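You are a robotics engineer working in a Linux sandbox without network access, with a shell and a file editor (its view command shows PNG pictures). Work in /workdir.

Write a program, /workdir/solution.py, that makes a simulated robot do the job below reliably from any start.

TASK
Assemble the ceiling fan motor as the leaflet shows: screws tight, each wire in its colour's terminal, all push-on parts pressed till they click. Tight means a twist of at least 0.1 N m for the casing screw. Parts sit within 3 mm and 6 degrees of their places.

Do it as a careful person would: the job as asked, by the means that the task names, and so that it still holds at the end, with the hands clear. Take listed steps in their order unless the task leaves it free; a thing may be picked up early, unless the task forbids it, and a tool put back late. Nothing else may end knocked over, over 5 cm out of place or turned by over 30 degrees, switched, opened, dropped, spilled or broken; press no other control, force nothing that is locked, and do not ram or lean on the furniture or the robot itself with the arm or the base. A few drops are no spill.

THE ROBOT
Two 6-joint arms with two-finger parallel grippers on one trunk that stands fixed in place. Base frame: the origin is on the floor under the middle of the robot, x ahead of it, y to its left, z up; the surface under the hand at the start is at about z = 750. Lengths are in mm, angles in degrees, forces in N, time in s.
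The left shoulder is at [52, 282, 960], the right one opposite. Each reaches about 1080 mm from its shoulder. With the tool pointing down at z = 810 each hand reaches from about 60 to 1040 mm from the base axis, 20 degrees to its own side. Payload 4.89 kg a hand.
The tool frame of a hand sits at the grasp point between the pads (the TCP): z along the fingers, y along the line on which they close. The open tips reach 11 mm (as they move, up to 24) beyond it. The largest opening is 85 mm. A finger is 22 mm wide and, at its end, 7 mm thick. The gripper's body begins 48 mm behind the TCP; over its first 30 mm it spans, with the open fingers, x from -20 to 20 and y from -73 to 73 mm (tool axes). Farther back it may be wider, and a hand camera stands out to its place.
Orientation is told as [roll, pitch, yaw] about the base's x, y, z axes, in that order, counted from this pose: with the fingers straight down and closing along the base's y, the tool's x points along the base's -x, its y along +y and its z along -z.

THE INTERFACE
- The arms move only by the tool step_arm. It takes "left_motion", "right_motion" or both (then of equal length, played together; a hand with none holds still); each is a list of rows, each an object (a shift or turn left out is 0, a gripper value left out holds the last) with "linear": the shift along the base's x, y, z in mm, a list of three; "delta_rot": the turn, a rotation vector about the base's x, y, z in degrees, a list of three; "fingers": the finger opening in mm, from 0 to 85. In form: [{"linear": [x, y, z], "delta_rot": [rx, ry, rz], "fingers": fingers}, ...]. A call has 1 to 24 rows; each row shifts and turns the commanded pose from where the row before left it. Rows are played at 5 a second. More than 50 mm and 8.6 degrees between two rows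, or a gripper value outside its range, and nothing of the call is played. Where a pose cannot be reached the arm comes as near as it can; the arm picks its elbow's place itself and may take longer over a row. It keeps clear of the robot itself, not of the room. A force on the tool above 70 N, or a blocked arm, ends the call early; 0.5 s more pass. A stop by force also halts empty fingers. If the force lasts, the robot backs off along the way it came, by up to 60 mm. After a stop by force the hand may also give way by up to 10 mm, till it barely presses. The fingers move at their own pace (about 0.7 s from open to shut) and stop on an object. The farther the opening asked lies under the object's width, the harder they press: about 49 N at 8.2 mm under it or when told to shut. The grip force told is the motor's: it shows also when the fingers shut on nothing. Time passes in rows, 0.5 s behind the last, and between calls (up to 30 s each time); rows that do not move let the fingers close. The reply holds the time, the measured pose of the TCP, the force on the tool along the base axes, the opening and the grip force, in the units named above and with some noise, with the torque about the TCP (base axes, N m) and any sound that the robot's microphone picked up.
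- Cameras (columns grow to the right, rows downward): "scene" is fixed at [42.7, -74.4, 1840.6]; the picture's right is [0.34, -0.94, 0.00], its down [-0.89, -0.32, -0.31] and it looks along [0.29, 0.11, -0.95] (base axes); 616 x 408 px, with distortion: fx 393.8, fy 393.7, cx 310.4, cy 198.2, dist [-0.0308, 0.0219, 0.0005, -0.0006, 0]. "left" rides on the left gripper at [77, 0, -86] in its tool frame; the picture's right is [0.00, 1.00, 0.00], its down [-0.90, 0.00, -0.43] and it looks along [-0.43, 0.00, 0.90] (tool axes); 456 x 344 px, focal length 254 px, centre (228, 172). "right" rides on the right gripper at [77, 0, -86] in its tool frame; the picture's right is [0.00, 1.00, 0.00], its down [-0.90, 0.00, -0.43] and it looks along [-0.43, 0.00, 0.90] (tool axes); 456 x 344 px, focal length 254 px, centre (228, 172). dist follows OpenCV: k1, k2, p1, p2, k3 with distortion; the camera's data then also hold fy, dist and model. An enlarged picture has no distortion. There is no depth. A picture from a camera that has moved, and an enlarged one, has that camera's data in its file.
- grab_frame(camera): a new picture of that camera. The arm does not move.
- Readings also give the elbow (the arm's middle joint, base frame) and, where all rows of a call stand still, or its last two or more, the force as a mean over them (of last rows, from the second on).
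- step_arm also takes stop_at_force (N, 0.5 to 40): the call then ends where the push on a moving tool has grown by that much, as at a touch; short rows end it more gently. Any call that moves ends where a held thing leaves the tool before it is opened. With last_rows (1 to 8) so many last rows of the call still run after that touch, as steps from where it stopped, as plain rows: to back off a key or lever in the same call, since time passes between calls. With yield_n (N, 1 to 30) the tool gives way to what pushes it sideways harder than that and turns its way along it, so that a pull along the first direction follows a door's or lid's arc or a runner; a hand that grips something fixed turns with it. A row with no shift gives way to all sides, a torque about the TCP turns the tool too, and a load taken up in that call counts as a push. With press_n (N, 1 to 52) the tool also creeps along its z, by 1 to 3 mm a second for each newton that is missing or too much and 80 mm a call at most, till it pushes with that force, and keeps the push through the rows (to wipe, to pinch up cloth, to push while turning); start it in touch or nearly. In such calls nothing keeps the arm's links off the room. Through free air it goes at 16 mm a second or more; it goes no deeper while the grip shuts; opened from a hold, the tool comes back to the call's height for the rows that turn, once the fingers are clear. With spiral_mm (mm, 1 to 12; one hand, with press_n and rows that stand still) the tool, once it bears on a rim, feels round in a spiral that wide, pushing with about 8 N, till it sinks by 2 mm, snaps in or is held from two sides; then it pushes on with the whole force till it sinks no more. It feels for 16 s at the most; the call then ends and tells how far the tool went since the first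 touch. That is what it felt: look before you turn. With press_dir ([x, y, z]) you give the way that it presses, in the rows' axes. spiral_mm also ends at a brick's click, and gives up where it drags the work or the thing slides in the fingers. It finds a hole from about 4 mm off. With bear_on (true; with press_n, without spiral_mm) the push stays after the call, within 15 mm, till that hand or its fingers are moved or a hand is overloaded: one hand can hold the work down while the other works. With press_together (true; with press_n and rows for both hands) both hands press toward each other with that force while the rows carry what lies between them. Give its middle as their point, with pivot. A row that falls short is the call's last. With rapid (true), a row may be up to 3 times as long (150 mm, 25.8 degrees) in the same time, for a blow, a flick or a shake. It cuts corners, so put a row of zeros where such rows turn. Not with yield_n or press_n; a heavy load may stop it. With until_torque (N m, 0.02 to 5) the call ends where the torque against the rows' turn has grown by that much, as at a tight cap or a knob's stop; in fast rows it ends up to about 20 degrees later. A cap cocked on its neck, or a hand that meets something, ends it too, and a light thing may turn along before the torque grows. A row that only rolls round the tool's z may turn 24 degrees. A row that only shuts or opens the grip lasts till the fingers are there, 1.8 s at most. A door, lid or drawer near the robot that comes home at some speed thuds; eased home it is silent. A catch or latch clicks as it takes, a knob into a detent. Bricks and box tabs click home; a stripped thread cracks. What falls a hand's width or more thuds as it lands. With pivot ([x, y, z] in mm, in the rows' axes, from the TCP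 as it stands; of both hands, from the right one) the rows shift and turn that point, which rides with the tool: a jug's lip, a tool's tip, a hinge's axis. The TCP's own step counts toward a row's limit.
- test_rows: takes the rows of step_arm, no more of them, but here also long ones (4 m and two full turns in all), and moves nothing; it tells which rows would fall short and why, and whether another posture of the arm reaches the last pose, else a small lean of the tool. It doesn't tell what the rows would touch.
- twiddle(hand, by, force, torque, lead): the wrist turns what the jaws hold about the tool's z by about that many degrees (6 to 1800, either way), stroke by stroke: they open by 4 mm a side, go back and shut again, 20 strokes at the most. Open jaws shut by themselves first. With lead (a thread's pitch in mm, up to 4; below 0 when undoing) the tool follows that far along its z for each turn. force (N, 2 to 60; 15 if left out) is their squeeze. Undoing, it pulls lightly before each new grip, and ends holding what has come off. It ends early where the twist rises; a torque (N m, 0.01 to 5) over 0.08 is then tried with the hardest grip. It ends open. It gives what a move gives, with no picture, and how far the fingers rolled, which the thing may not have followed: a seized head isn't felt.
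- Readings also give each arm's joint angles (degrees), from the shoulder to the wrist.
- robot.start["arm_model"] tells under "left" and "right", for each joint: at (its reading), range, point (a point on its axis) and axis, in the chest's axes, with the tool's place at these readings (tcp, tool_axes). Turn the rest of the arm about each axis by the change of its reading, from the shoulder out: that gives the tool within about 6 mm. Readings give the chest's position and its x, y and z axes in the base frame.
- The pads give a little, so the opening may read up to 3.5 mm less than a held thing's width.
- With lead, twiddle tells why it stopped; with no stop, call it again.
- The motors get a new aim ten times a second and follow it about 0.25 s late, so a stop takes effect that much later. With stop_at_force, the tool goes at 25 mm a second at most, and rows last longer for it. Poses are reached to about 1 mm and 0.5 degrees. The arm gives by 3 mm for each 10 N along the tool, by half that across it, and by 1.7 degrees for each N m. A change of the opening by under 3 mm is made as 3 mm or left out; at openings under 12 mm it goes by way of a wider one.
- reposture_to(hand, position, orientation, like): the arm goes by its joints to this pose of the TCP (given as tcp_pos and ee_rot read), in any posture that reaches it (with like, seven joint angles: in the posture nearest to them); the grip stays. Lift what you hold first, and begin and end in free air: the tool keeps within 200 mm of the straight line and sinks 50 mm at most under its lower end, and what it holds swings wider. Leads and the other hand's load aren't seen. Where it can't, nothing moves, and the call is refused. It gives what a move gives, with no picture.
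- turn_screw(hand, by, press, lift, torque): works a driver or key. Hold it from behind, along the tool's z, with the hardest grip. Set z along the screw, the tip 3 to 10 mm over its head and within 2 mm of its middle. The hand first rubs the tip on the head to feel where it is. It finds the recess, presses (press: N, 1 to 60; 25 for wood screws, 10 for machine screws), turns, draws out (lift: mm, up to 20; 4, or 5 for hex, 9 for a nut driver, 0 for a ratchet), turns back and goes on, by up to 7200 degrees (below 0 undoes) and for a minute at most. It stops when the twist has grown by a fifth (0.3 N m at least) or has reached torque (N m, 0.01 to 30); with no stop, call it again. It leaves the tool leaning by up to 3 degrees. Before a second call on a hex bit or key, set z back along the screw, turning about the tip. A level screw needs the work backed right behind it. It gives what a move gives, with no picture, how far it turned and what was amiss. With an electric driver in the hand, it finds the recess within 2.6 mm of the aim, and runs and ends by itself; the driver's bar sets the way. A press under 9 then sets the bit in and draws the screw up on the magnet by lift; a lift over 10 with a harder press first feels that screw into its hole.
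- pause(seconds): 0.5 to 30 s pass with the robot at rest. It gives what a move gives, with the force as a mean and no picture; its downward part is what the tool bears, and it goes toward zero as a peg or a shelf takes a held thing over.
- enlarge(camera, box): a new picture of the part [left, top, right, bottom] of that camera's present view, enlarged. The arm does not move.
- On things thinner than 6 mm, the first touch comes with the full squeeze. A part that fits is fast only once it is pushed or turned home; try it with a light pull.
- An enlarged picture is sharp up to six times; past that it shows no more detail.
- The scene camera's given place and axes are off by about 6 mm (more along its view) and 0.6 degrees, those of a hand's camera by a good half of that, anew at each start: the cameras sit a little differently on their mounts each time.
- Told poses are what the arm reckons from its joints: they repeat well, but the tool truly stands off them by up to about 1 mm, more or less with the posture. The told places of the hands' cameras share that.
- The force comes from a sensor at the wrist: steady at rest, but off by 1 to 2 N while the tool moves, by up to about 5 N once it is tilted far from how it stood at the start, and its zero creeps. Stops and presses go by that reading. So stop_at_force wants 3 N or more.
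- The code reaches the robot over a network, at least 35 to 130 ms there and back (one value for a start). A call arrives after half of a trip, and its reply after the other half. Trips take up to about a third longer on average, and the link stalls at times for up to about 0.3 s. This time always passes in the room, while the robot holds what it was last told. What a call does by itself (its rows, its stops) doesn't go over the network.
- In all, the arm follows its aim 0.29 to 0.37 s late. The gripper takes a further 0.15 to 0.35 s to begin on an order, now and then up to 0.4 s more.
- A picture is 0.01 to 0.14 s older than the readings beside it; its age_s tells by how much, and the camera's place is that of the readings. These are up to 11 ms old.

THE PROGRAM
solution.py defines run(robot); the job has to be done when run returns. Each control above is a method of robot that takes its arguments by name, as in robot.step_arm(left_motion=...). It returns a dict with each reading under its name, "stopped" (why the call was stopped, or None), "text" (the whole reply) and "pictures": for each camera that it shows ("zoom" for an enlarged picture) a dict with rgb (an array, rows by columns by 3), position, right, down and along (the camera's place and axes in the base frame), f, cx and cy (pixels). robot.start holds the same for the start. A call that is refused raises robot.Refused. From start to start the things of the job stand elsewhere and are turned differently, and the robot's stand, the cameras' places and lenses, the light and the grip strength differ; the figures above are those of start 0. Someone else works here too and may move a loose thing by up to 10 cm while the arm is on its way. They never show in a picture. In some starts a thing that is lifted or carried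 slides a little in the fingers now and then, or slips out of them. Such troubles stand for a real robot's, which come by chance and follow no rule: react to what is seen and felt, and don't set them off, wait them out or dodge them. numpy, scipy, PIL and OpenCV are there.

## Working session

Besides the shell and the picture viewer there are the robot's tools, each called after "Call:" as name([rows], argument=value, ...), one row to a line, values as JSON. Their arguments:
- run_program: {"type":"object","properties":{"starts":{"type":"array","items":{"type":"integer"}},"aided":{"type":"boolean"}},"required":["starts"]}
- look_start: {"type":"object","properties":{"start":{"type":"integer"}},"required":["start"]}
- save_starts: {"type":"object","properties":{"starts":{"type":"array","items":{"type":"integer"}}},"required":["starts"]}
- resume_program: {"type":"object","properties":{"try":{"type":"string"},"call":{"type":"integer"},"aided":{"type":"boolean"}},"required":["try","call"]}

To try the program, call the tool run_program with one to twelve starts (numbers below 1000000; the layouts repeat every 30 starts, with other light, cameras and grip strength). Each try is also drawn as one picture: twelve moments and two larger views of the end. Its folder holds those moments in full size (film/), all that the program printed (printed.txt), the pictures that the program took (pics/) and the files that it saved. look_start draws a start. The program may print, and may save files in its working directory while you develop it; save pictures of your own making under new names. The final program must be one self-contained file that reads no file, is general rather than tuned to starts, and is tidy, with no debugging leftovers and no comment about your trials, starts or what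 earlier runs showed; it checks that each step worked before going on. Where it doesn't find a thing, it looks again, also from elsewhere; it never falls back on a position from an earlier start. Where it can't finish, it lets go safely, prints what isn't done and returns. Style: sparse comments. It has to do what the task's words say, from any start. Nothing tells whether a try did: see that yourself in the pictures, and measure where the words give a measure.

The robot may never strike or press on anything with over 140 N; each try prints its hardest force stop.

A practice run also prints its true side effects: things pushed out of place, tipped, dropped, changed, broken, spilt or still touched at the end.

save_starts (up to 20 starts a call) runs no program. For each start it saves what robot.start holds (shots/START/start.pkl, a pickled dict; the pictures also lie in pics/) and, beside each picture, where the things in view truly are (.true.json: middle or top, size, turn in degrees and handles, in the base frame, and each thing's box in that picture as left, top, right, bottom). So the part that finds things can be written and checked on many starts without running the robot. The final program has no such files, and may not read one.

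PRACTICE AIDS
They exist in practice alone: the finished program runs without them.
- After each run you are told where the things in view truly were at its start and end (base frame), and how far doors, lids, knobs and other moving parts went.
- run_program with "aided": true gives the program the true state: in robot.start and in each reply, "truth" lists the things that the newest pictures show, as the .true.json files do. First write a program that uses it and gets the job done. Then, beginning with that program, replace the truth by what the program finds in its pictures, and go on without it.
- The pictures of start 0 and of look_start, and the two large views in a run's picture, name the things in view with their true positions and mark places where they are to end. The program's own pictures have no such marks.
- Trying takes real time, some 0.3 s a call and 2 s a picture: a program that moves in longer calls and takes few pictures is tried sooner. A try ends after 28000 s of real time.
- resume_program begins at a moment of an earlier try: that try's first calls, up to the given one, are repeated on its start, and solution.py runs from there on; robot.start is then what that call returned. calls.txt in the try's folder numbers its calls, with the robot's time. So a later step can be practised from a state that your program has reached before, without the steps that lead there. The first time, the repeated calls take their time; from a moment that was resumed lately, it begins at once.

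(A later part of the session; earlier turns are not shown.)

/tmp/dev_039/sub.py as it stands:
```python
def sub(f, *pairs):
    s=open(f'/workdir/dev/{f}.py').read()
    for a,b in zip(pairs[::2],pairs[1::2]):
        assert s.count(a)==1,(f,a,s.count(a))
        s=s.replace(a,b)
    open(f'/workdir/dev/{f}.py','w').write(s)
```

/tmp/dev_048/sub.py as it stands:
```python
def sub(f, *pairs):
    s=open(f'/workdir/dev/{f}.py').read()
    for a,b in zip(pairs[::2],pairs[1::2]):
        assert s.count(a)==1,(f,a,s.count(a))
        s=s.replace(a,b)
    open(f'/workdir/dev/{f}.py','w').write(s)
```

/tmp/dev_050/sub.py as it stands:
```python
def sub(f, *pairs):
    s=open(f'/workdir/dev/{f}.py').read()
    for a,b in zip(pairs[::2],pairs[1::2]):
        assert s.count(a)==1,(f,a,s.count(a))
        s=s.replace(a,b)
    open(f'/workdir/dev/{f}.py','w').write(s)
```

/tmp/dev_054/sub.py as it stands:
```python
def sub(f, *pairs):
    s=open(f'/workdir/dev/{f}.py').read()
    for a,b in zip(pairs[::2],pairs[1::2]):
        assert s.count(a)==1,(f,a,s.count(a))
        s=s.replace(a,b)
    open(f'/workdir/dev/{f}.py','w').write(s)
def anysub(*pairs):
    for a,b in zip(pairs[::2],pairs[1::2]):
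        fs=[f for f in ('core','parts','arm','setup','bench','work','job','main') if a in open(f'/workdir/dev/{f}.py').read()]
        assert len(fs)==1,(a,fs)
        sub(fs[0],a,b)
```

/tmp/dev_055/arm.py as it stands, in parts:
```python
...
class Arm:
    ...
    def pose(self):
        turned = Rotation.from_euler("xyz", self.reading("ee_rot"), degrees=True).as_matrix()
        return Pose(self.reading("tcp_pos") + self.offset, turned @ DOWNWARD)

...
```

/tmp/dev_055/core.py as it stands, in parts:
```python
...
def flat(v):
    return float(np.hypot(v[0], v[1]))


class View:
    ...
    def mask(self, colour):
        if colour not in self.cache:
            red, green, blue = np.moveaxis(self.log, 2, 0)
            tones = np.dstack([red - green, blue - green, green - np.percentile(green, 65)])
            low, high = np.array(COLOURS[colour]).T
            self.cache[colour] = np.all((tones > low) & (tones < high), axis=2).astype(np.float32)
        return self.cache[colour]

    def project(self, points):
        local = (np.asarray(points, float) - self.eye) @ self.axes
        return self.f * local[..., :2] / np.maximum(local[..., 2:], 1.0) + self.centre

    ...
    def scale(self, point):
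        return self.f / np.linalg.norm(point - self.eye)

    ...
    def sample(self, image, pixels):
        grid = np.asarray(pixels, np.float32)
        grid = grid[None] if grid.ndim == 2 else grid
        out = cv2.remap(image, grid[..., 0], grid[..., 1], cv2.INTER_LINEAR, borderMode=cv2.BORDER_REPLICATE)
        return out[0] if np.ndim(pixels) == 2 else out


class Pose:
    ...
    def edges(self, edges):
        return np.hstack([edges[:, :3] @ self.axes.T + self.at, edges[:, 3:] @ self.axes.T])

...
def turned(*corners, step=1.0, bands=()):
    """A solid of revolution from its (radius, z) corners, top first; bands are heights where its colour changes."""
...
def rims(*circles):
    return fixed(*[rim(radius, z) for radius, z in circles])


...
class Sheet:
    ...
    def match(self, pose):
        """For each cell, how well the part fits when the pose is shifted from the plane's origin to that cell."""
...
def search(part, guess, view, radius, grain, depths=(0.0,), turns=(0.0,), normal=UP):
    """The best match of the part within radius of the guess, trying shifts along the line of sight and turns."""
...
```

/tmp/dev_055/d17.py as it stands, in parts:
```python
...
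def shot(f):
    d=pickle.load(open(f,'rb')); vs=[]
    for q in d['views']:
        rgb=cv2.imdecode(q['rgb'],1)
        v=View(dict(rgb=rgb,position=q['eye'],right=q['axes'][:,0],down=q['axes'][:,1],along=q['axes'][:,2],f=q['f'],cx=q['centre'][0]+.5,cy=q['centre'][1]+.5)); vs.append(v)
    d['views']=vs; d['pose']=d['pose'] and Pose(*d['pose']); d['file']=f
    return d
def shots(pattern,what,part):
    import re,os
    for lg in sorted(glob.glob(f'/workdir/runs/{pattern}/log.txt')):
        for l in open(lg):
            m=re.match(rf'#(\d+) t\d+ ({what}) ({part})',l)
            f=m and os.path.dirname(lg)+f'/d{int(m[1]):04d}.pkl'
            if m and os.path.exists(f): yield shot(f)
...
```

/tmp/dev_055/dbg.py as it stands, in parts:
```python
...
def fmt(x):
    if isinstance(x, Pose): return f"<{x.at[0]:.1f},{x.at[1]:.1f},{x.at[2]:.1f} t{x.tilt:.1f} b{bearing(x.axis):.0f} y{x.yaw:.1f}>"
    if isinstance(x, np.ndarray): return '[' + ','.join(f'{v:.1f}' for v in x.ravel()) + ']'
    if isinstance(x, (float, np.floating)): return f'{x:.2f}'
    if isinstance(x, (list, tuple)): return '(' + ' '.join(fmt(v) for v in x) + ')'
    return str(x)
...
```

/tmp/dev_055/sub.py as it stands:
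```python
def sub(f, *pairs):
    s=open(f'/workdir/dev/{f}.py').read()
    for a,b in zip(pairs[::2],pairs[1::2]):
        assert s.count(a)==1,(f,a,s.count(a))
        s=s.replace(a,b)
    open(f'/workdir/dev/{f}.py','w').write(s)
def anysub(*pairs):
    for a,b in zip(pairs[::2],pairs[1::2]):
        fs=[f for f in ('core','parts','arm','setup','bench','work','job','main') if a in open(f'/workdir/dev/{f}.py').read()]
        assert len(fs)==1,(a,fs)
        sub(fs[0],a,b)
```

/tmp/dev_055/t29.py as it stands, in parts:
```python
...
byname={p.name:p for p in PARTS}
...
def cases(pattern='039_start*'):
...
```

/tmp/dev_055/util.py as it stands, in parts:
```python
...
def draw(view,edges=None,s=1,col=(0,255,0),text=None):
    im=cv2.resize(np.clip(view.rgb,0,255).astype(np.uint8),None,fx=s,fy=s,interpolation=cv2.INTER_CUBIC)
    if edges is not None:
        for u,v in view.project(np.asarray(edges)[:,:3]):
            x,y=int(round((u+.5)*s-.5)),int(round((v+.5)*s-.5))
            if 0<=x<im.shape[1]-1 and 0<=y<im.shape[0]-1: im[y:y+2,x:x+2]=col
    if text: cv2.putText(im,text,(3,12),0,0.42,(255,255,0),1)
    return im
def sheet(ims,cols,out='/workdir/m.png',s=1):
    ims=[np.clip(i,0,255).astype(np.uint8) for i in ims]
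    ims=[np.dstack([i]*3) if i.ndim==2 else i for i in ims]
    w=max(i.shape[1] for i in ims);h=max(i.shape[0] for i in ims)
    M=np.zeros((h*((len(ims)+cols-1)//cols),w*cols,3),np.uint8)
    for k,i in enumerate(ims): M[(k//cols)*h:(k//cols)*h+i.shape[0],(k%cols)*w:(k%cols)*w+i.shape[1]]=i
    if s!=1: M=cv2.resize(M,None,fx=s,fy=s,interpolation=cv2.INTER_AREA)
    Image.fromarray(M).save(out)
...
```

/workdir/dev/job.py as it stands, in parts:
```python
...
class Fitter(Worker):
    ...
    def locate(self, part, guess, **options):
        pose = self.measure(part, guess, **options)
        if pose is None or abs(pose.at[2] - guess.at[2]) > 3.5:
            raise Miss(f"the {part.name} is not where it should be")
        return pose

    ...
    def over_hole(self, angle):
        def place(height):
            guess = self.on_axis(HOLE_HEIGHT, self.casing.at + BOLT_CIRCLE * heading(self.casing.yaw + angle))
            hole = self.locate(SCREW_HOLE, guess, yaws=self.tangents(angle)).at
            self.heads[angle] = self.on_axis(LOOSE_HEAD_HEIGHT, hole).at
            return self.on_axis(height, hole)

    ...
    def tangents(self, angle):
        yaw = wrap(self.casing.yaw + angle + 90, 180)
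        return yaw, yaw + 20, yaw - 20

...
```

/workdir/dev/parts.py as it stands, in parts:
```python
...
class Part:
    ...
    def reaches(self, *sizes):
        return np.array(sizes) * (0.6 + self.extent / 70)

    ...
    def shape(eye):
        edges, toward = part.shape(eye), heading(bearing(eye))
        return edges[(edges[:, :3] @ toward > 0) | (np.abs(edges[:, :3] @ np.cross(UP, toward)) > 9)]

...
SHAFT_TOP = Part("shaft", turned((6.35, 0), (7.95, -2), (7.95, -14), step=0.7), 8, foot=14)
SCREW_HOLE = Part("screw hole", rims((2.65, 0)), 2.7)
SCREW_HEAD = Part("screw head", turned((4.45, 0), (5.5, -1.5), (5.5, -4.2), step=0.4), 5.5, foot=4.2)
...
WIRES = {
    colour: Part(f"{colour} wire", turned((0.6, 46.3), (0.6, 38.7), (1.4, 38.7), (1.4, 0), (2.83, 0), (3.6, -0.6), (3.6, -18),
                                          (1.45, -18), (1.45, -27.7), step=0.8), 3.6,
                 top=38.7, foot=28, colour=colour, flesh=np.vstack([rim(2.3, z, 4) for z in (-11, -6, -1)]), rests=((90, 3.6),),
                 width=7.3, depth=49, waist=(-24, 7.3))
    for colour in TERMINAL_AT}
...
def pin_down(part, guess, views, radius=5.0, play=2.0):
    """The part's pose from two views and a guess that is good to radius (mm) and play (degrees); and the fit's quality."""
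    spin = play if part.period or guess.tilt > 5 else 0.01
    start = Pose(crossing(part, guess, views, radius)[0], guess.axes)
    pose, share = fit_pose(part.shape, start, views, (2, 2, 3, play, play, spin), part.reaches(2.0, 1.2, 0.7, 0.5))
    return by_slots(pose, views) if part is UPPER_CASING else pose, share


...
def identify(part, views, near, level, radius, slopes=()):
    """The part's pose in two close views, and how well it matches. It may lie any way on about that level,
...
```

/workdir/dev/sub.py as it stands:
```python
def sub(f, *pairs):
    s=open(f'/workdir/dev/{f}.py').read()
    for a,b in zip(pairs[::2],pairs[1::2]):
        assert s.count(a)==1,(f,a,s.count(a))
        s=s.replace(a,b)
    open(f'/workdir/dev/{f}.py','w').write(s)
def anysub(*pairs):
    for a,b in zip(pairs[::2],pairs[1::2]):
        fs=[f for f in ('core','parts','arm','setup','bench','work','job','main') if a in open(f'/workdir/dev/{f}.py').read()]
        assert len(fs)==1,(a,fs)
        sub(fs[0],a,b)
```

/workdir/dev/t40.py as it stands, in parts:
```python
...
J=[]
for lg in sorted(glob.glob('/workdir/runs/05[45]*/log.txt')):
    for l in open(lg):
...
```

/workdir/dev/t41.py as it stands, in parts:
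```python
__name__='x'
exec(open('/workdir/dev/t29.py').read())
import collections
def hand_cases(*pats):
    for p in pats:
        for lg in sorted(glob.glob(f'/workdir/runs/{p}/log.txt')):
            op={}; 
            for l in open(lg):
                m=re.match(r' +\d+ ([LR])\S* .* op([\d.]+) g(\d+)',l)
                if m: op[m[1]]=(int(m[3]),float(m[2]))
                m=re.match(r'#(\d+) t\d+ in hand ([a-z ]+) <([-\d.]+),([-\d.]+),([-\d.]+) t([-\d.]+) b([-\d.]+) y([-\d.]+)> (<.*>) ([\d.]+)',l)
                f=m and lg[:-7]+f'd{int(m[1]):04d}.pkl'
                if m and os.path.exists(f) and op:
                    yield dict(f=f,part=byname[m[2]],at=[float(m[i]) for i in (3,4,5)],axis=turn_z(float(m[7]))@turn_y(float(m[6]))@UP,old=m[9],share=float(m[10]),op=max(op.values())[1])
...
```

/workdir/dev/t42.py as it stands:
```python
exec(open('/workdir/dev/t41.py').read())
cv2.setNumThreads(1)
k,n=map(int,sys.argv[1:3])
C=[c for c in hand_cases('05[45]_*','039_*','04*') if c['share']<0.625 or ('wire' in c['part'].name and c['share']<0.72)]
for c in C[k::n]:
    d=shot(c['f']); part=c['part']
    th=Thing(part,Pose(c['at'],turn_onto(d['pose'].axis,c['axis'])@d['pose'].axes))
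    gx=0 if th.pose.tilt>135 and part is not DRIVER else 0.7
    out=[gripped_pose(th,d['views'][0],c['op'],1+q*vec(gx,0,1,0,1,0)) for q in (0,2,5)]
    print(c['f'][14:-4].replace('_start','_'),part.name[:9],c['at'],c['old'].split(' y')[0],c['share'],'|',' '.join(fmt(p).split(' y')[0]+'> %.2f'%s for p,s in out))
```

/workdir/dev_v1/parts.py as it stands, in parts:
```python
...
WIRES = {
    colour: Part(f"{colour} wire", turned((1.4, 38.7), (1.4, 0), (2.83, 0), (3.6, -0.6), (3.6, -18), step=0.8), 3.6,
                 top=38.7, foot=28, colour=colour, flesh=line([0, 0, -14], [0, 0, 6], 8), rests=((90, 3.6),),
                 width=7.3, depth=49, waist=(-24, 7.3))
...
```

View /workdir/m.png

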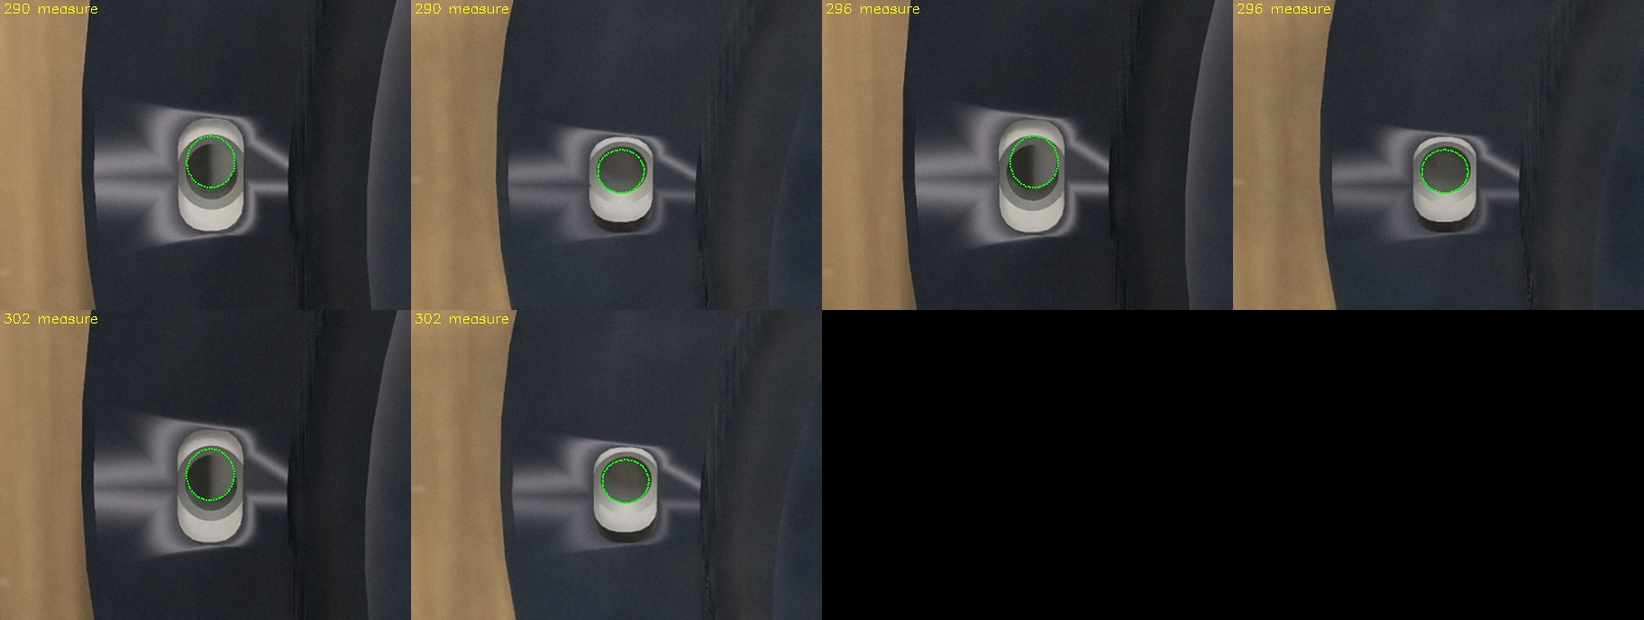

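```bash
cd /workdir && grep -H "measure screw hole" runs/05[45]*/log.txt | awk '$NF<0.4' | cut -c6-140 | head -4; cat > dev/t43.py <<'E'
__name__='x'
exec(open('/workdir/dev/t29.py').read())
J=[]
for lg in sorted(glob.glob('/workdir/runs/05[45]*/log.txt')):
    for l in open(lg):
        m=re.match(r'#(\d+) t\d+ measure screw hole <([-\d.]+),([-\d.]+),([-\d.]+) .* ([\d.]+)$',l)
        if m and float(m[5])>0.4: J.append((shot(lg[:-7]+f'd{int(m[1]):04d}.pkl'),Pose([float(m[i]) for i in (2,3,4)])))
J=J[::2]+[j for j in J if '253' in j[0]['file']]
for sh in (((2.65,0),),((2.5,-0.8),(3.3,0)),((2.55,-0.6),(3.3,0)),((2.6,-0.7),(3.45,0)),((2.6,-0.9),(3.55,0))):
    part=replace(SCREW_HOLE,shape=rims(*sh),radius=3.3); R=[]
    for d,g in J:
        p,s=pin_down(part,g,d['views'],5); R.append((flat(p.at-g.at),p.at[2]-g.at[2],s))
    R=np.array(R); print(sh,'xy',R[:,0].mean().round(2),R[:,0].max().round(2),'dz',R[:,1].mean().round(2),R[:,1].std().round(2),R[:,1].min().round(1),R[:,1].max().round(1),'share',np.percentile(R[:,2],[0,10,50,90]).round(2))
E
python3 dev/t43.py
```

```text
054_start239/log.txt:#337 t540 measure screw hole <549.3,-40.0,792.0 t0.0 b0 y0.0> <546.2,-36.7,795.0 t0.3 b83 y0.0> 0.30
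054_start239/log.txt:#343 t545 measure screw hole <549.3,-40.0,792.0 t0.0 b0 y0.0> <549.7,-40.6,797.4 t0.2 b102 y0.0> 0.31
054_start239/log.txt:#350 t551 measure screw hole <549.3,-40.0,792.0 t0.0 b0 y0.0> <551.5,-36.6,797.5 t0.1 b-97 y0.0> 0.21
054_start239/log.txt:#356 t556 measure screw hole <549.3,-40.0,792.0 t0.0 b0 y0.0> <548.0,-40.9,792.0 t0.1 b-74 y0.0> 0.26
((2.65, 0),) xy 0.55 2.58 dz 0.84 1.02 -0.4 3.5 share [0.55 0.63 0.72 0.81]
((2.5, -0.8), (3.3, 0)) xy 0.65 2.69 dz 0.73 1.43 -2.7 3.3 share [0.55 0.63 0.7  0.78]
((2.55, -0.6), (3.3, 0)) xy 0.66 2.62 dz 0.59 1.44 -2.1 3.3 share [0.55 0.6  0.68 0.78]
((2.6, -0.7), (3.45, 0)) xy 0.69 2.54 dz 0.86 1.43 -2.1 3.4 share [0.54 0.7  0.75 0.8 ]
((2.6, -0.9), (3.55, 0)) xy 0.64 2.69 dz 1.19 2.04 -2.1 12.2 share [0.57 0.67 0.73 0.78]
```

```bash
cd /workdir && cat > /tmp/a.py <<'E'
__name__='x'
exec(open('/workdir/dev/t29.py').read())
rows=[]
S=list(shots('055_start253','measure','screw hole'))
for d in (S[0],S[-1],next(shots('055_start239','measure','screw hole'))):
    r=[]
    for v in d['views']:
        c=v.project(d['pose'].at); s=v.scale(d['pose'].at); k=30/s
        M=np.array([[k,0,250-k*c[0]],[0,k,250-k*c[1]]]); r.append(cv2.warpAffine(np.clip(255*(v.rgb/255)**.7,0,255).astype(np.uint8),M,(500,500),flags=cv2.INTER_CUBIC))
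        print(fmt(d['pose']),fmt(v.eye-d['pose'].at),fmt(v.axes[:,1]))
    rows.append(np.vstack(r))
Image.fromarray(np.hstack(rows)).save('/workdir/m.png')
E
python3 /tmp/a.py
```

```text
<601.7,109.0,795.7 t1.6 b-71 y-0.0> [2.1,-10.1,177.9] [0.0,0.9,0.4]
<601.7,109.0,795.7 t1.6 b-71 y-0.0> [2.3,-74.4,172.3] [-0.0,0.9,0.4]
<470.8,34.4,791.9 t2.0 b142 y-0.0> [-7.6,1.9,175.9] [0.8,-0.5,0.4]
<470.8,34.4,791.9 t2.0 b142 y-0.0> [-64.7,36.3,169.3] [0.8,-0.5,0.4]
<550.5,-39.7,791.9 t2.0 b87 y0.1> [0.1,10.4,177.2] [-0.0,-0.9,0.4]
<550.5,-39.7,791.9 t2.0 b87 y0.1> [-0.8,76.2,172.0] [-0.0,-0.9,0.4]
```

View /workdir/m.png

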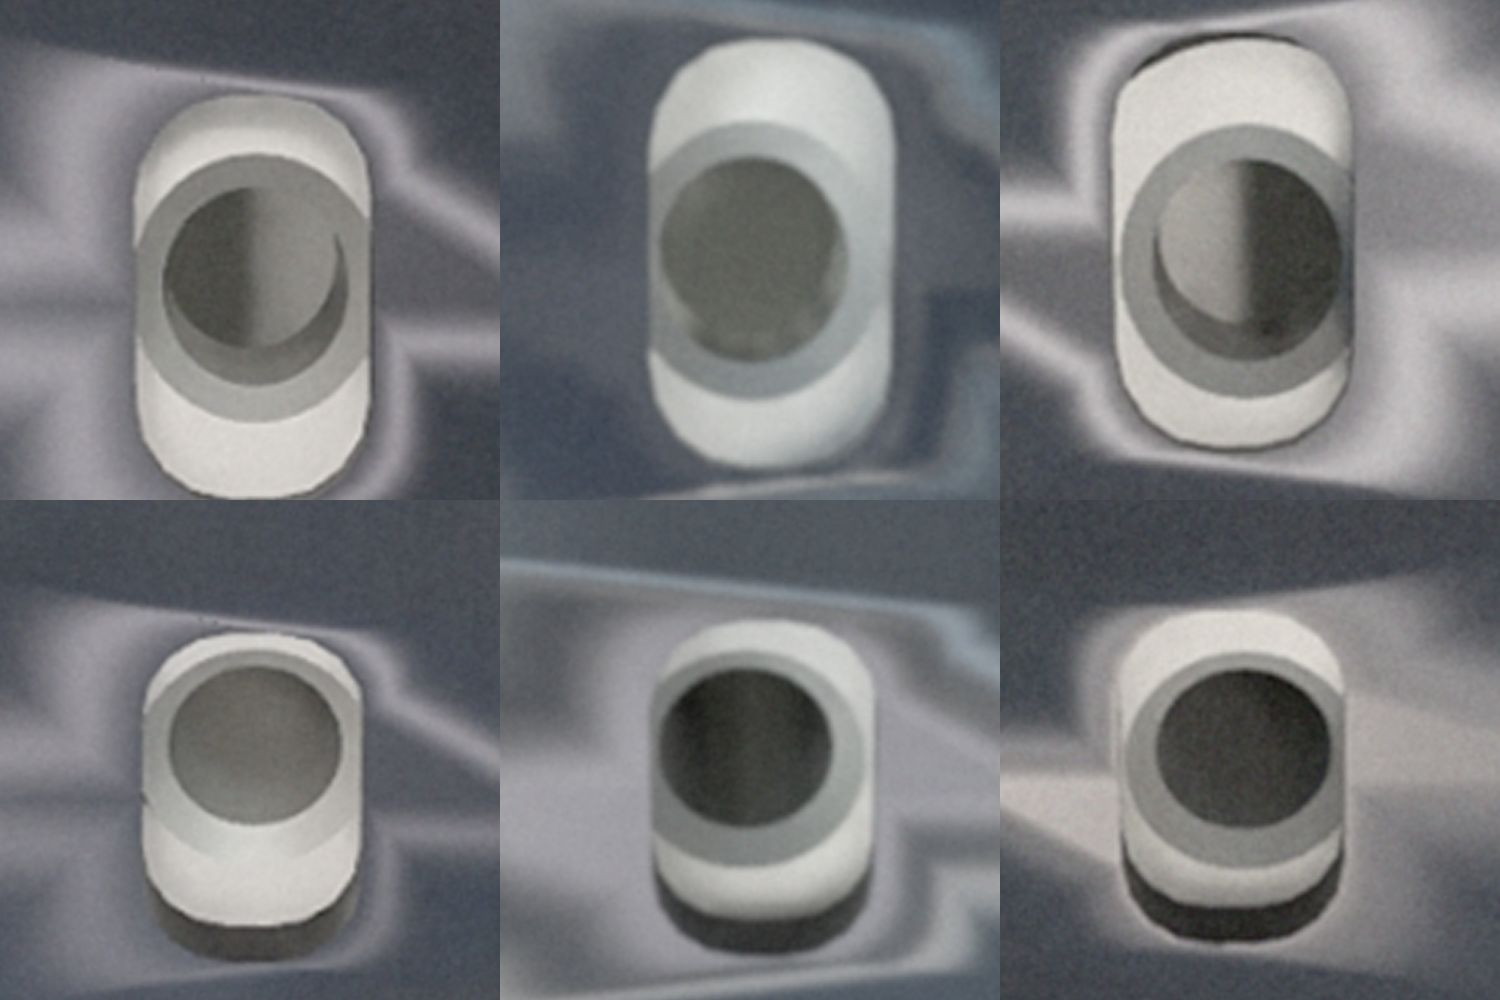

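```bash
cd /workdir && sed -i 's/^for sh in .*/for sh in (((2.9,-0.9),),((2.9,-0.9),(3.95,0)),((2.87,-0.9),(3.9,0))):/' dev/t43.py && python3 dev/t43.py
```

```text
((2.9, -0.9),) xy 0.6 2.95 dz 0.5 0.85 -0.8 3.5 share [0.55 0.86 0.96 0.99]
((2.9, -0.9), (3.95, 0)) xy 0.65 3.25 dz 0.57 1.51 -4.7 4.7 share [0.56 0.75 0.91 0.95]
((2.87, -0.9), (3.9, 0)) xy 0.63 3.3 dz 0.59 1.38 -4.4 4.7 share [0.54 0.75 0.91 0.95]
```

```bash
cd /workdir && cat >> dev/t43.py <<'E'
    ims=[]
    for (d,g),r in zip(J,R):
        if r[2]<0.8 or abs(r[1])>1.6:
            p,s=pin_down(part,g,d['views'],5); print('  ',d['file'][14:],r.round(2)); ims+=[draw(v,part.shape,p) for v in d['views']]
    if len(sh)==1: sheet([i[i.shape[0]//4:-i.shape[0]//4,i.shape[1]//4:-i.shape[1]//4] for i in ims[:16]],4,0.8)
E
sed -i 's/^for sh in .*/for sh in (((2.9,-0.9),),((2.9,-0.9),(2.9,-0.9),(3.95,0))):/' dev/t43.py && python3 dev/t43.py
```

```text
((2.9, -0.9),) xy 0.6 2.95 dz 0.5 0.85 -0.8 3.5 share [0.55 0.86 0.96 0.99]
   054_start234/d0275.pkl [1.04 2.23 0.85]
   054_start239/d0316.pkl [ 2.95 -0.37  0.55]
   054_start268/d0282.pkl [0.69 0.28 0.6 ]
   055_start253/d0296.pkl [0.66 3.52 0.78]
   055_start253/d0296.pkl [0.66 3.52 0.78]
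   055_start253/d0302.pkl [0.44 1.62 0.91]
((2.9, -0.9), (2.9, -0.9), (3.95, 0)) xy 0.63 3.3 dz 0.93 1.96 -0.5 12.7 share [0.54 0.77 0.93 0.96]
   054_start234/d0275.pkl [1.07 2.33 0.76]
   054_start239/d0316.pkl [ 3.3  12.71  0.54]
   054_start268/d0282.pkl [0.63 0.34 0.75]
   055_start253/d0296.pkl [0.65 3.53 0.73]
   055_start255/d0346.pkl [0.51 1.95 0.72]
   055_start253/d0290.pkl [0.92 4.24 0.81]
   055_start253/d0296.pkl [0.65 3.53 0.73]
   055_start253/d0302.pkl [0.85 4.67 0.8 ]
```

View /workdir/m.png

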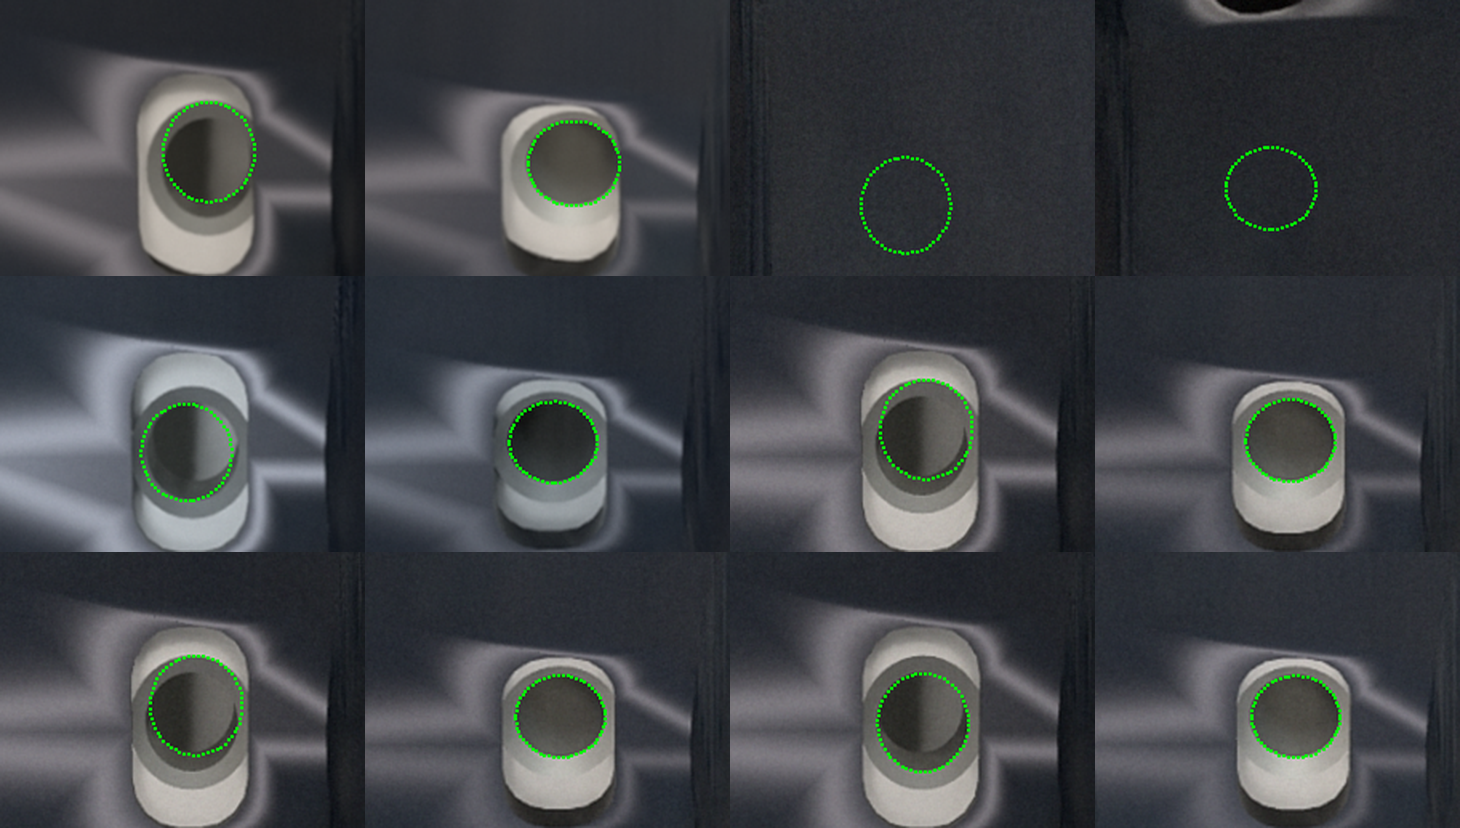

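```bash
cd /workdir && python3 - <<'E'
exec(open('dev/sub.py').read())
sub('parts','return np.array(sizes) * (0.6 + self.extent / 70)','return np.minimum(np.array(sizes) * (0.6 + self.extent / 70), 0.2 * self.extent)',
'rims((2.65, 0)), 2.7)','rims((2.9, -0.6)), 2.9)')
sub('job','self.locate(SCREW_HOLE, guess, yaws=self.tangents(angle)).at','self.locate(SCREW_HOLE, guess, yaws=self.tangents(angle), sure=0.85).at')
E
sed -i 's/^for sh in .*/for sh in (((2.9,-0.6),),((2.9,-0.6),(3.95,0.3))):/; s/radius=3.3/radius=2.9/' dev/t43.py && python3 dev/t43.py
```

```text
((2.9, -0.6),) xy 0.6 2.81 dz 0.21 0.84 -1.1 3.2 share [0.57 0.85 0.96 0.99]
   054_start234/d0275.pkl [1.05 1.92 0.84]
   054_start239/d0316.pkl [ 2.81 -0.05  0.57]
   054_start268/d0282.pkl [ 0.59 -0.06  0.57]
   055_start250/d0276.pkl [ 0.26 -0.34  0.79]
   055_start253/d0296.pkl [0.67 3.21 0.78]
   055_start253/d0296.pkl [0.67 3.21 0.78]
((2.9, -0.6), (3.95, 0.3)) xy 0.66 3.67 dz 0.61 2.22 -2.9 13.6 share [0.57 0.75 0.91 0.95]
   054_start234/d0275.pkl [1.09 2.1  0.7 ]
   054_start239/d0316.pkl [ 3.67 13.56  0.57]
   054_start268/d0282.pkl [ 0.6  -0.04  0.69]
   055_start253/d0296.pkl [0.8  3.62 0.75]
   055_start253/d0312.pkl [ 0.42 -2.89  0.81]
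   055_start255/d0346.pkl [0.53 1.69 0.72]
   055_start268/d0371.pkl [1.26 2.32 0.7 ]
   055_start253/d0290.pkl [0.93 3.94 0.79]
   055_start253/d0296.pkl [0.8  3.62 0.75]
   055_start253/d0302.pkl [0.87 4.41 0.77]
   055_start253/d0312.pkl [ 0.42 -2.89  0.81]
```

```bash
cd /workdir && python3 - <<'E'
exec(open('dev/sub.py').read())
sub('parts','return np.minimum(np.array(sizes) * (0.6 + self.extent / 70), 0.2 * self.extent)','return np.array(sizes) * (0.6 + self.extent / 70)')
E
cat > dev/t44.py <<'E'
__name__='x'
exec(open('/workdir/dev/t29.py').read())
cv2.setNumThreads(1)
k=int(sys.argv[1])
C=[c for p in ('054_*','055_*','039_*') for c in cases(p) if 'wire' in c['name'] and (c['scores'][-1]<0.76 or Pose(*c['pose']).tilt>10)]
for c in C[k::2]:
    d=shot(c['f']); part=byname[c['name']]; size=2.1*part.extent+28
    p,s=identify(part,d['views'],Pose(*c['pose']).at,762,12+.1*size)
    t=c['truth']
    print(c['f'][14:-4],c['name'],c['scores'],fmt(Pose(*c['pose'])).split(' y')[0],'|',fmt(p).split(' y')[0],round(s,2),t and (t['centre'],t['tilt']))
E
for k in 0 1; do OMP_NUM_THREADS=1 python3 dev/t44.py $k > /tmp/o$k.txt & done; wait; cat /tmp/o[01].txt | sort
```

```text
039_start150/d1078 red wire [0.8] <467.3,-131.3,766.1 t89.6 b93 | <467.3,-131.4,766.1 t89.8 b93 0.74 ([467.0, -127.0, 766.0], 90)
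039_start150/d1147 blue wire [0.79] <411.1,-130.1,765.2 t89.8 b73 | <411.0,-130.1,765.3 t90.1 b73 0.74 ([412.0, -126.0, 766.0], 90)
039_start150/d1218 black wire [0.06, 0.15] <431.4,-18.6,783.1 t93.2 b-87 | <422.9,-19.4,766.0 t89.9 b59 0.69 ([425.0, -16.0, 766.0], 90)
039_start150/d1227 black wire [0.49] <257.1,48.3,752.4 t91.2 b89 | <256.9,40.9,752.7 t88.5 b91 0.44 ([425.0, -16.0, 766.0], 90)
039_start150/d1233 black wire [0.26] <373.2,-106.8,766.1 t91.0 b-109 | <368.1,-101.5,776.7 t90.0 b-102 0.21 ([425.0, -16.0, 766.0], 90)
039_start150/d1238 black wire [0.21] <387.0,-51.5,762.4 t92.6 b-51 | <377.0,-46.3,761.0 t87.6 b-39 0.22 ([425.0, -16.0, 766.0], 90)
039_start150/d1244 black wire [0.25] <361.6,-144.0,772.9 t93.6 b82 | <359.1,-142.9,768.5 t85.3 b67 0.24 ([425.0, -16.0, 766.0], 90)
039_start150/d1250 black wire [0.13] <297.1,110.9,759.8 t83.7 b-105 | <295.3,121.6,766.4 t87.1 b103 0.14 ([425.0, -16.0, 766.0], 90)
039_start150/d1273 black wire [0.27] <373.0,-110.0,764.3 t88.7 b-111 | <345.8,-113.7,771.0 t0.3 b20 0.23 ([425.0, -16.0, 766.0], 90)
039_start150/d1282 black wire [0.78] <422.7,-19.5,765.7 t90.2 b59 | <422.6,-19.6,765.8 t91.0 b58 0.7 ([425.0, -16.0, 766.0], 90)
039_start154/d1196 red wire [0.74] <505.8,-56.5,765.0 t91.0 b17 | <505.8,-56.5,764.9 t90.8 b17 0.72 ([511.0, -55.0, 766.0], 90)
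039_start154/d1213 red wire [0.71] <506.0,-56.5,764.0 t90.8 b17 | <505.8,-56.5,764.6 t90.8 b17 0.67 ([511.0, -55.0, 766.0], 90)
039_start154/d1232 red wire [0.67] <506.3,-56.4,763.4 t90.7 b17 | <506.2,-56.3,763.6 t91.0 b17 0.66 ([511.0, -55.0, 766.0], 90)
039_start154/d1404 blue wire [0.45, 0.74] <439.5,-63.9,765.8 t88.4 b76 | <439.5,-63.9,765.8 t88.7 b76 0.72 ([442.0, -59.0, 766.0], 90)
039_start154/d1420 blue wire [0.8] <439.8,-64.0,765.2 t90.5 b75 | <439.8,-64.0,765.1 t90.2 b75 0.78 ([442.0, -59.0, 766.0], 90)
039_start154/d1439 blue wire [0.8] <561.9,-94.1,765.3 t90.0 b103 | <561.9,-94.2,765.3 t90.0 b103 0.74 ([562.0, -89.0, 766.0], 90)
039_start154/d1481 black wire [0.73] <430.1,-255.0,793.0 t0.3 b21 | <430.6,-254.9,791.6 t0.2 b159 0.58 ([431.0, -254.0, 798.0], 0)
039_start160/d1367 red wire [0.79] <389.1,-199.3,764.9 t89.3 b88 | <389.1,-199.4,765.0 t90.1 b88 0.74 ([389.0, -195.0, 766.0], 90)
039_start160/d1448 red wire [0.79] <424.5,232.4,765.0 t91.2 b-6 | <424.5,232.4,765.3 t91.3 b-7 0.7 ([429.0, 232.0, 766.0], 90)
039_start160/d1517 blue wire [0.79] <355.3,-182.9,764.8 t90.2 b70 | <355.3,-182.9,764.8 t90.8 b69 0.73 ([357.0, -179.0, 766.0], 90)
039_start160/d1535 blue wire [0.78] <355.0,-182.9,765.3 t90.0 b69 | <355.0,-183.0,765.3 t90.1 b69 0.74 ([357.0, -179.0, 766.0], 90)
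039_start160/d1557 blue wire [0.82] <459.7,-253.9,764.4 t89.4 b-89 | <459.6,-253.9,764.5 t90.0 b-89 0.73 ([459.0, -259.0, 766.0], 90)
039_start160/d1638 black wire [0.06, 0.06] <400.8,-312.6,779.3 t92.0 b-87 | <408.3,-323.6,763.1 t90.7 b91 0.06 ([379.0, -367.0, 799.0], 6)
039_start169/d1536 red wire [0.44, 0.44] <522.6,-123.2,768.8 t82.3 b-98 | <521.4,-145.0,765.7 t88.2 b85 0.61 ([521.0, -141.0, 766.0], 90)
039_start169/d1545 red wire [0.77] <521.2,-145.0,766.3 t89.2 b85 | <521.2,-145.0,766.2 t88.7 b85 0.63 ([521.0, -141.0, 766.0], 90)
039_start169/d1611 blue wire [0.64] <450.3,-224.3,769.9 t76.6 b87 | <450.5,-223.9,770.0 t81.5 b85 0.6 ([450.0, -220.0, 772.0], 75)
039_start169/d1682 black wire [0.38, 0.41] <511.1,-231.0,755.9 t112.4 b-3 | <549.0,-225.5,697.8 t82.2 b167 0.37 ([479.0, -318.0, 799.0], 4)
054_start219/d1084 black wire [0.48, 0.48] <357.8,-43.5,759.7 t89.4 b89 | <358.6,-43.5,758.0 t84.9 b91 0.48 ([529.0, -320.0, 798.0], 0)
054_start230/d1020 red wire [0.72] <573.6,-320.1,793.1 t0.1 b97 | <573.6,-320.1,793.2 t0.1 b97 0.69 ([574.0, -320.0, 798.0], 0)
054_start233/d0916 red wire [0.73] <424.2,-319.6,792.8 t0.5 b-175 | <424.0,-319.6,793.1 t0.3 b174 0.67 ([424.0, -320.0, 798.0], 0)
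054_start233/d0947 blue wire [0.66] <333.7,-319.7,793.8 t0.3 b153 | <333.8,-319.7,793.8 t0.2 b106 0.62 ([334.0, -320.0, 798.0], 0)
054_start233/d0979 black wire [0.4, 0.4] <322.8,57.1,794.6 t91.7 b56 | <346.5,83.0,743.7 t84.8 b-134 0.37 ([379.0, -319.0, 798.0], 0)
054_start233/d0989 black wire [0.72] <379.3,-319.4,792.6 t0.0 b130 | <379.3,-319.4,792.7 t0.0 b12 0.67 ([379.0, -319.0, 798.0], 0)
054_start234/d0945 black wire [0.45, 0.45] <355.6,23.5,760.0 t89.9 b89 | <356.5,11.8,758.5 t91.7 b85 0.42 ([529.0, -320.0, 798.0], 0)
054_start234/d0954 black wire [0.42, 0.42] <465.3,29.6,774.7 t85.8 b-93 | <465.1,29.7,775.6 t87.9 b-92 0.38 ([529.0, -320.0, 798.0], 0)
054_start235/d1036 blue wire [0.08, 0.08] <462.5,50.1,777.7 t90.7 b153 | <446.1,44.3,822.1 t88.5 b155 0.07 ([485.0, -58.0, 766.0], 90)
054_start235/d1045 blue wire [0.77] <481.3,-61.7,764.8 t90.6 b39 | <481.3,-61.7,764.8 t90.9 b39 0.7 ([485.0, -58.0, 766.0], 90)
054_start236/d0841 black wire [0.45, 0.45] <305.8,-84.4,760.5 t92.2 b-92 | <302.6,-90.2,769.4 t88.5 b-91 0.47 ([479.0, -370.0, 798.0], 0)
054_start237/d0802 blue wire [0.71] <384.4,-319.9,793.0 t0.3 b155 | <384.5,-319.9,792.8 t0.2 b78 0.68 ([384.0, -320.0, 798.0], 0)
054_start237/d0837 black wire [0.5, 0.5] <258.4,29.9,749.9 t89.6 b-90 | <257.9,0.7,751.1 t92.9 b93 0.41 ([429.0, -320.0, 798.0], 0)
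054_start237/d0848 black wire [0.42, 0.42] <365.6,-11.0,780.0 t87.7 b91 | <370.8,-28.0,791.0 t92.5 b-56 0.37 ([429.0, -320.0, 798.0], 0)
054_start237/d0854 black wire [0.43] <257.9,-113.9,757.5 t86.0 b89 | <256.9,-134.7,757.4 t97.0 b88 0.5 ([429.0, -320.0, 798.0], 0)
054_start237/d0861 black wire [0.41] <413.1,98.7,796.2 t88.2 b-146 | <417.9,100.3,792.3 t89.1 b-146 0.32 ([429.0, -320.0, 798.0], 0)
054_start238/d1015 black wire [0.44, 0.44] <205.4,-42.6,761.7 t95.5 b-89 | <208.1,-12.1,752.7 t85.6 b-87 0.41 ([379.0, -370.0, 798.0], 0)
054_start268/d0852 red wire [0.56] <424.2,-370.9,793.4 t0.7 b170 | <424.2,-370.9,793.6 t0.5 b165 0.52 ([424.0, -370.0, 798.0], 0)
054_start268/d0933 black wire [0.46, 0.46] <424.8,-159.9,764.0 t91.1 b-116 | <421.3,-170.8,764.4 t90.7 b62 0.58 ([423.0, -166.0, 766.0], 90)
054_start268/d0942 black wire [0.73] <421.4,-170.2,765.2 t88.0 b63 | <421.3,-170.3,765.5 t89.3 b63 0.63 ([423.0, -166.0, 766.0], 90)
055_start231/d1173 black wire [0.39, 0.39] <357.2,117.8,758.1 t90.3 b-86 | <357.2,112.1,759.0 t92.5 b-88 0.43 ([529.0, -320.0, 798.0], 0)
055_start240/d0940 blue wire [0.74] <385.0,-220.0,795.3 t0.4 b146 | <385.0,-220.0,795.3 t0.4 b131 0.74 ([384.0, -220.0, 798.0], 0)
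055_start241/d1159 black wire [0.63] <378.8,-319.2,792.8 t0.2 b-105 | <378.9,-319.2,792.1 t0.6 b177 0.55 ([379.0, -320.0, 798.0], 0)
055_start243/d0841 blue wire [0.74] <484.2,-369.1,793.2 t0.4 b177 | <484.1,-369.1,793.6 t0.1 b137 0.69 ([484.0, -370.0, 798.0], 0)
055_start245/d0918 black wire [0.81] <565.8,-87.4,764.3 t89.9 b83 | <565.7,-87.5,764.4 t90.2 b83 0.74 ([566.0, -83.0, 766.0], 90)
055_start246/d0799 red wire [0.73] <424.2,-369.1,791.8 t0.3 b166 | <424.2,-369.0,791.9 t0.3 b165 0.69 ([424.0, -370.0, 798.0], 0)
055_start250/d0838 blue wire [0.75] <333.4,-370.1,794.5 t0.4 b-177 | <333.4,-370.1,794.4 t0.3 b177 0.69 ([334.0, -370.0, 798.0], 0)
055_start253/d0865 red wire [0.74] <524.5,-219.7,793.6 t0.7 b-172 | <524.6,-219.7,793.5 t0.8 b-178 0.73 ([524.0, -220.0, 798.0], 0)
055_start253/d0895 blue wire [0.75] <434.3,-219.7,794.6 t0.4 b-143 | <434.2,-219.7,794.7 t0.3 b-164 0.66 ([434.0, -220.0, 798.0], 0)
055_start255/d0943 blue wire [0.73] <443.4,-28.8,768.2 t88.3 b67 | <443.4,-28.9,768.0 t89.3 b66 0.64 ([446.0, -25.0, 766.0], 90)
```

```bash
cd /workdir && python3 - <<'E'
exec(open('dev/sub.py').read())
sub('parts','''turned((0.6, 46.3), (0.6, 38.7), (1.4, 38.7), (1.4, 0), (2.83, 0), (3.6, -0.6), (3.6, -18),
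                                          (1.45, -18), (1.45, -27.7), step=0.8), 3.6,
''','''turned((1.4, 38.7), (1.4, 0), (2.83, 0), (3.6, -0.6), (3.6, -18), step=0.8), 3.6,
''')
E
sed -i "s/if c\['share'\]<0.625 or (/if (/" dev/t42.py
for k in 0 1; do OMP_NUM_THREADS=1 python3 dev/t42.py $k 2 > /tmp/o$k.txt & done; wait; cat /tmp/o[01].txt | sort -k2,2 -k1,1
cat > /tmp/a.py <<'E'
__name__='x'
exec(open('/workdir/dev/t29.py').read())
ims=[]
for f,c in (('054_start268/d0852','red'),('055_start241/d1159','black'),('054_start233/d0947','blue')):
    d=shot(f'/workdir/runs/{f}.pkl'); part=WIRES[c]; pose=d['pose']
    for v in d['views']:
        px=v.project(pose.edges(part.flesh)[:, :3]); L=v.sample(v.log,px)
        print(v.sample(v.mask(c),px).mean(), search(replace(part, colour=None), pose, v, 0, part.grain)[1], (L[:,0]-L[:,1]).round(2), (L[:,2]-L[:,1]).round(2))
        ims.append(draw(v,part.shape,pose))
    print(pin_down(part,pose,d['views'],2)[1])
sheet(ims,4,0.9)
E
python3 /tmp/a.py
```

```text
039_150/d1293 black wir [-23.9, 0.1, 22.0] <-22.6,0.0,24.8 t88.1 b180 0.57 | <-23.6,1.8,22.5 t89.5 b180> 0.57 <-20.1,-0.1,30.4 t80.3 b180> 0.82 <-21.5,0.0,25.0 t71.8 b-180> 0.97
039_150/d1310 black wir [-22.6, 0.0, 24.8] <-21.6,0.1,26.4 t87.0 b180 0.64 | <-21.7,0.1,26.5 t87.0 b180> 0.64 <-20.4,0.1,28.6 t79.9 b180> 0.78 <-21.7,0.1,25.0 t71.8 b-180> 0.95
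039_150/d1327 black wir [-21.6, 0.1, 26.4] <-19.6,-0.1,29.8 t84.4 b180 0.68 | <-19.5,-0.0,29.8 t84.5 b-180> 0.71 <-17.8,-0.1,34.2 t83.1 b-180> 0.81 <-17.9,-0.2,34.3 t83.7 b-180> 0.81
039_150/d1340 black wir [-0.3, 6.4, 15.3] <-0.4,6.4,15.3 t179.3 b-86 0.69 | <-0.3,6.4,15.3 t179.2 b-88> 0.00 <-0.3,6.4,15.3 t179.2 b-88> 0.00 <-0.3,6.4,15.3 t179.2 b-88> 0.00
054_233/d1002 black wir [0.1, 0.5, 13.0] <-0.2,0.2,13.4 t178.6 b-5 0.57 | <-0.2,0.2,13.1 t179.3 b-13> 0.57 <-0.3,0.1,13.5 t177.5 b-4> 0.57 <-0.3,0.1,13.8 t177.0 b-3> 0.60
054_235/d1100 black wir [0.1, -0.5, 13.4] <-0.1,-0.2,13.8 t178.5 b14 0.71 | <-0.1,-0.2,13.7 t178.8 b16> 0.71 <-0.1,-0.2,13.6 t178.6 b16> 0.71 <-0.1,-0.2,13.7 t178.3 b12> 0.70
054_268/d0951 black wir [-23.6, 0.0, 21.7] <-23.5,-0.7,21.9 t91.9 b180 0.27 | <-23.0,-0.7,22.8 t91.5 b-180> 0.27 <-18.6,-0.7,33.6 t77.8 b-180> 0.58 <-19.8,-0.6,25.7 t64.3 b-180> 0.86
054_268/d0971 black wir [-22.1, -5.5, 26.9] <-22.1,-6.6,26.8 t86.0 b-180 0.48 | <-22.1,-5.5,26.9 t86.0 b-180> 0.00 <-22.1,-5.5,26.9 t86.0 b-180> 0.00 <-22.1,-5.5,26.9 t86.0 b-180> 0.00
055_245/d0941 black wir [-0.2, 1.1, 14.3] <-0.4,-0.2,14.8 t179.2 b-17 0.62 | <-0.4,-0.2,14.7 t179.2 b-17> 0.62 <-0.5,-0.2,15.3 t177.4 b-4> 0.63 <-0.5,-0.2,15.3 t177.3 b-4> 0.63
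055_250/d0882 black wir [-0.0, -0.1, 13.9] <-0.0,-0.3,14.6 t178.5 b10 0.66 | <-0.0,-0.4,14.6 t178.5 b13> 0.67 <-0.2,-0.4,14.9 t178.6 b14> 0.67 <-0.4,-0.3,15.5 t177.6 b6> 0.66
055_253/d0939 black wir [-0.0, -0.6, 15.4] <-0.4,0.4,14.9 t179.2 b9 0.49 | <-0.3,0.3,14.9 t179.3 b5> 0.50 <-0.3,0.3,15.3 t176.8 b1> 0.49 <-0.2,0.3,15.1 t176.7 b2> 0.50
054_233/d0960 blue wire [0.2, 0.5, 12.9] <0.0,0.0,13.1 t179.0 b3 0.62 | <-0.0,0.0,13.2 t178.9 b5> 0.64 <-0.1,-0.0,13.3 t178.8 b1> 0.65 <-0.1,-0.0,13.3 t178.7 b1> 0.65
055_253/d0908 blue wire [-0.1, 0.1, 12.9] <-0.2,0.3,13.8 t178.5 b-9 0.69 | <-0.1,0.2,13.8 t178.5 b-8> 0.68 <-0.3,0.2,14.1 t178.5 b-8> 0.68 <-0.4,0.2,14.1 t178.5 b-9> 0.61
054_235/d0995 red wire [0.1, -0.6, 13.7] <-0.3,-0.2,14.0 t178.8 b9 0.67 | <-0.2,-0.2,14.0 t178.8 b9> 0.67 <-0.2,-0.2,13.9 t178.5 b7> 0.66 <-0.4,-0.2,14.5 t177.0 b4> 0.65
055_250/d0819 red wire [-0.4, 0.4, 15.5] <-0.5,-0.6,15.9 t178.9 b-31 0.61 | <-0.5,-0.6,16.0 t178.9 b-31> 0.63 <-0.4,-0.6,17.2 t178.4 b-156> 0.65 <-0.7,-0.6,16.1 t178.7 b-28> 0.65
055_253/d0878 red wire [0.1, 0.0, 13.1] <-0.1,-0.0,13.4 t179.4 b4 0.59 | <-0.1,0.0,13.5 t179.5 b3> 0.58 <-0.2,-0.0,13.6 t179.5 b4> 0.59 <-0.2,-0.0,13.6 t179.5 b10> 0.60
1.0 0.6628479957580566 [0.71 1.05 0.82 0.72 0.63 0.92 1.06 0.72 0.57 0.71 0.82 0.75] [-0.25 -0.16 -0.24 -0.01 -0.3  -0.02 -0.09 -0.01 -0.31  0.   -0.01 -0.03]
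0.9765625 0.8059356808662415 [0.91 0.8  0.91 0.9  0.74 0.81 0.89 0.94 0.71 0.93 0.98 0.77] [-0.27 -0.35 -0.3  -0.23  0.01 -0.34 -0.3   0.   -0.09 -0.01 -0.   -0.09]
0.36288923025131226
1.0 0.7502651810646057 [ 0.01  0.14  0.12  0.05  0.09  0.06  0.    0.09  0.12 -0.01 -0.02  0.1 ] [ 0.02 -0.26 -0.18 -0.04 -0.08 -0.05  0.04 -0.12 -0.17  0.07  0.05 -0.17]
0.9692383 0.7475464940071106 [ 0.13  0.15  0.15  0.09 -0.02  0.15  0.12 -0.03  0.03 -0.03 -0.03  0.03] [-0.15 -0.3  -0.23 -0.14  0.06 -0.24 -0.24  0.06 -0.03  0.07  0.08 -0.02]
0.5388969779014587
0.8679199 0.686826765537262 [-0.15 -0.03 -0.02 -0.23 -0.03 -0.46 -0.4  -0.2   0.   -0.32 -0.32 -0.19] [0.44 0.4  0.42 0.37 0.41 0.63 0.59 0.39 0.37 0.49 0.45 0.39]
1.0 0.7689450979232788 [-0.22 -0.1  -0.24 -0.31 -0.36 -0.13 -0.26 -0.45 -0.16 -0.43 -0.48 -0.24] [0.53 0.41 0.55 0.6  0.6  0.46 0.57 0.65 0.47 0.64 0.67 0.55]
0.6103605031967163
```

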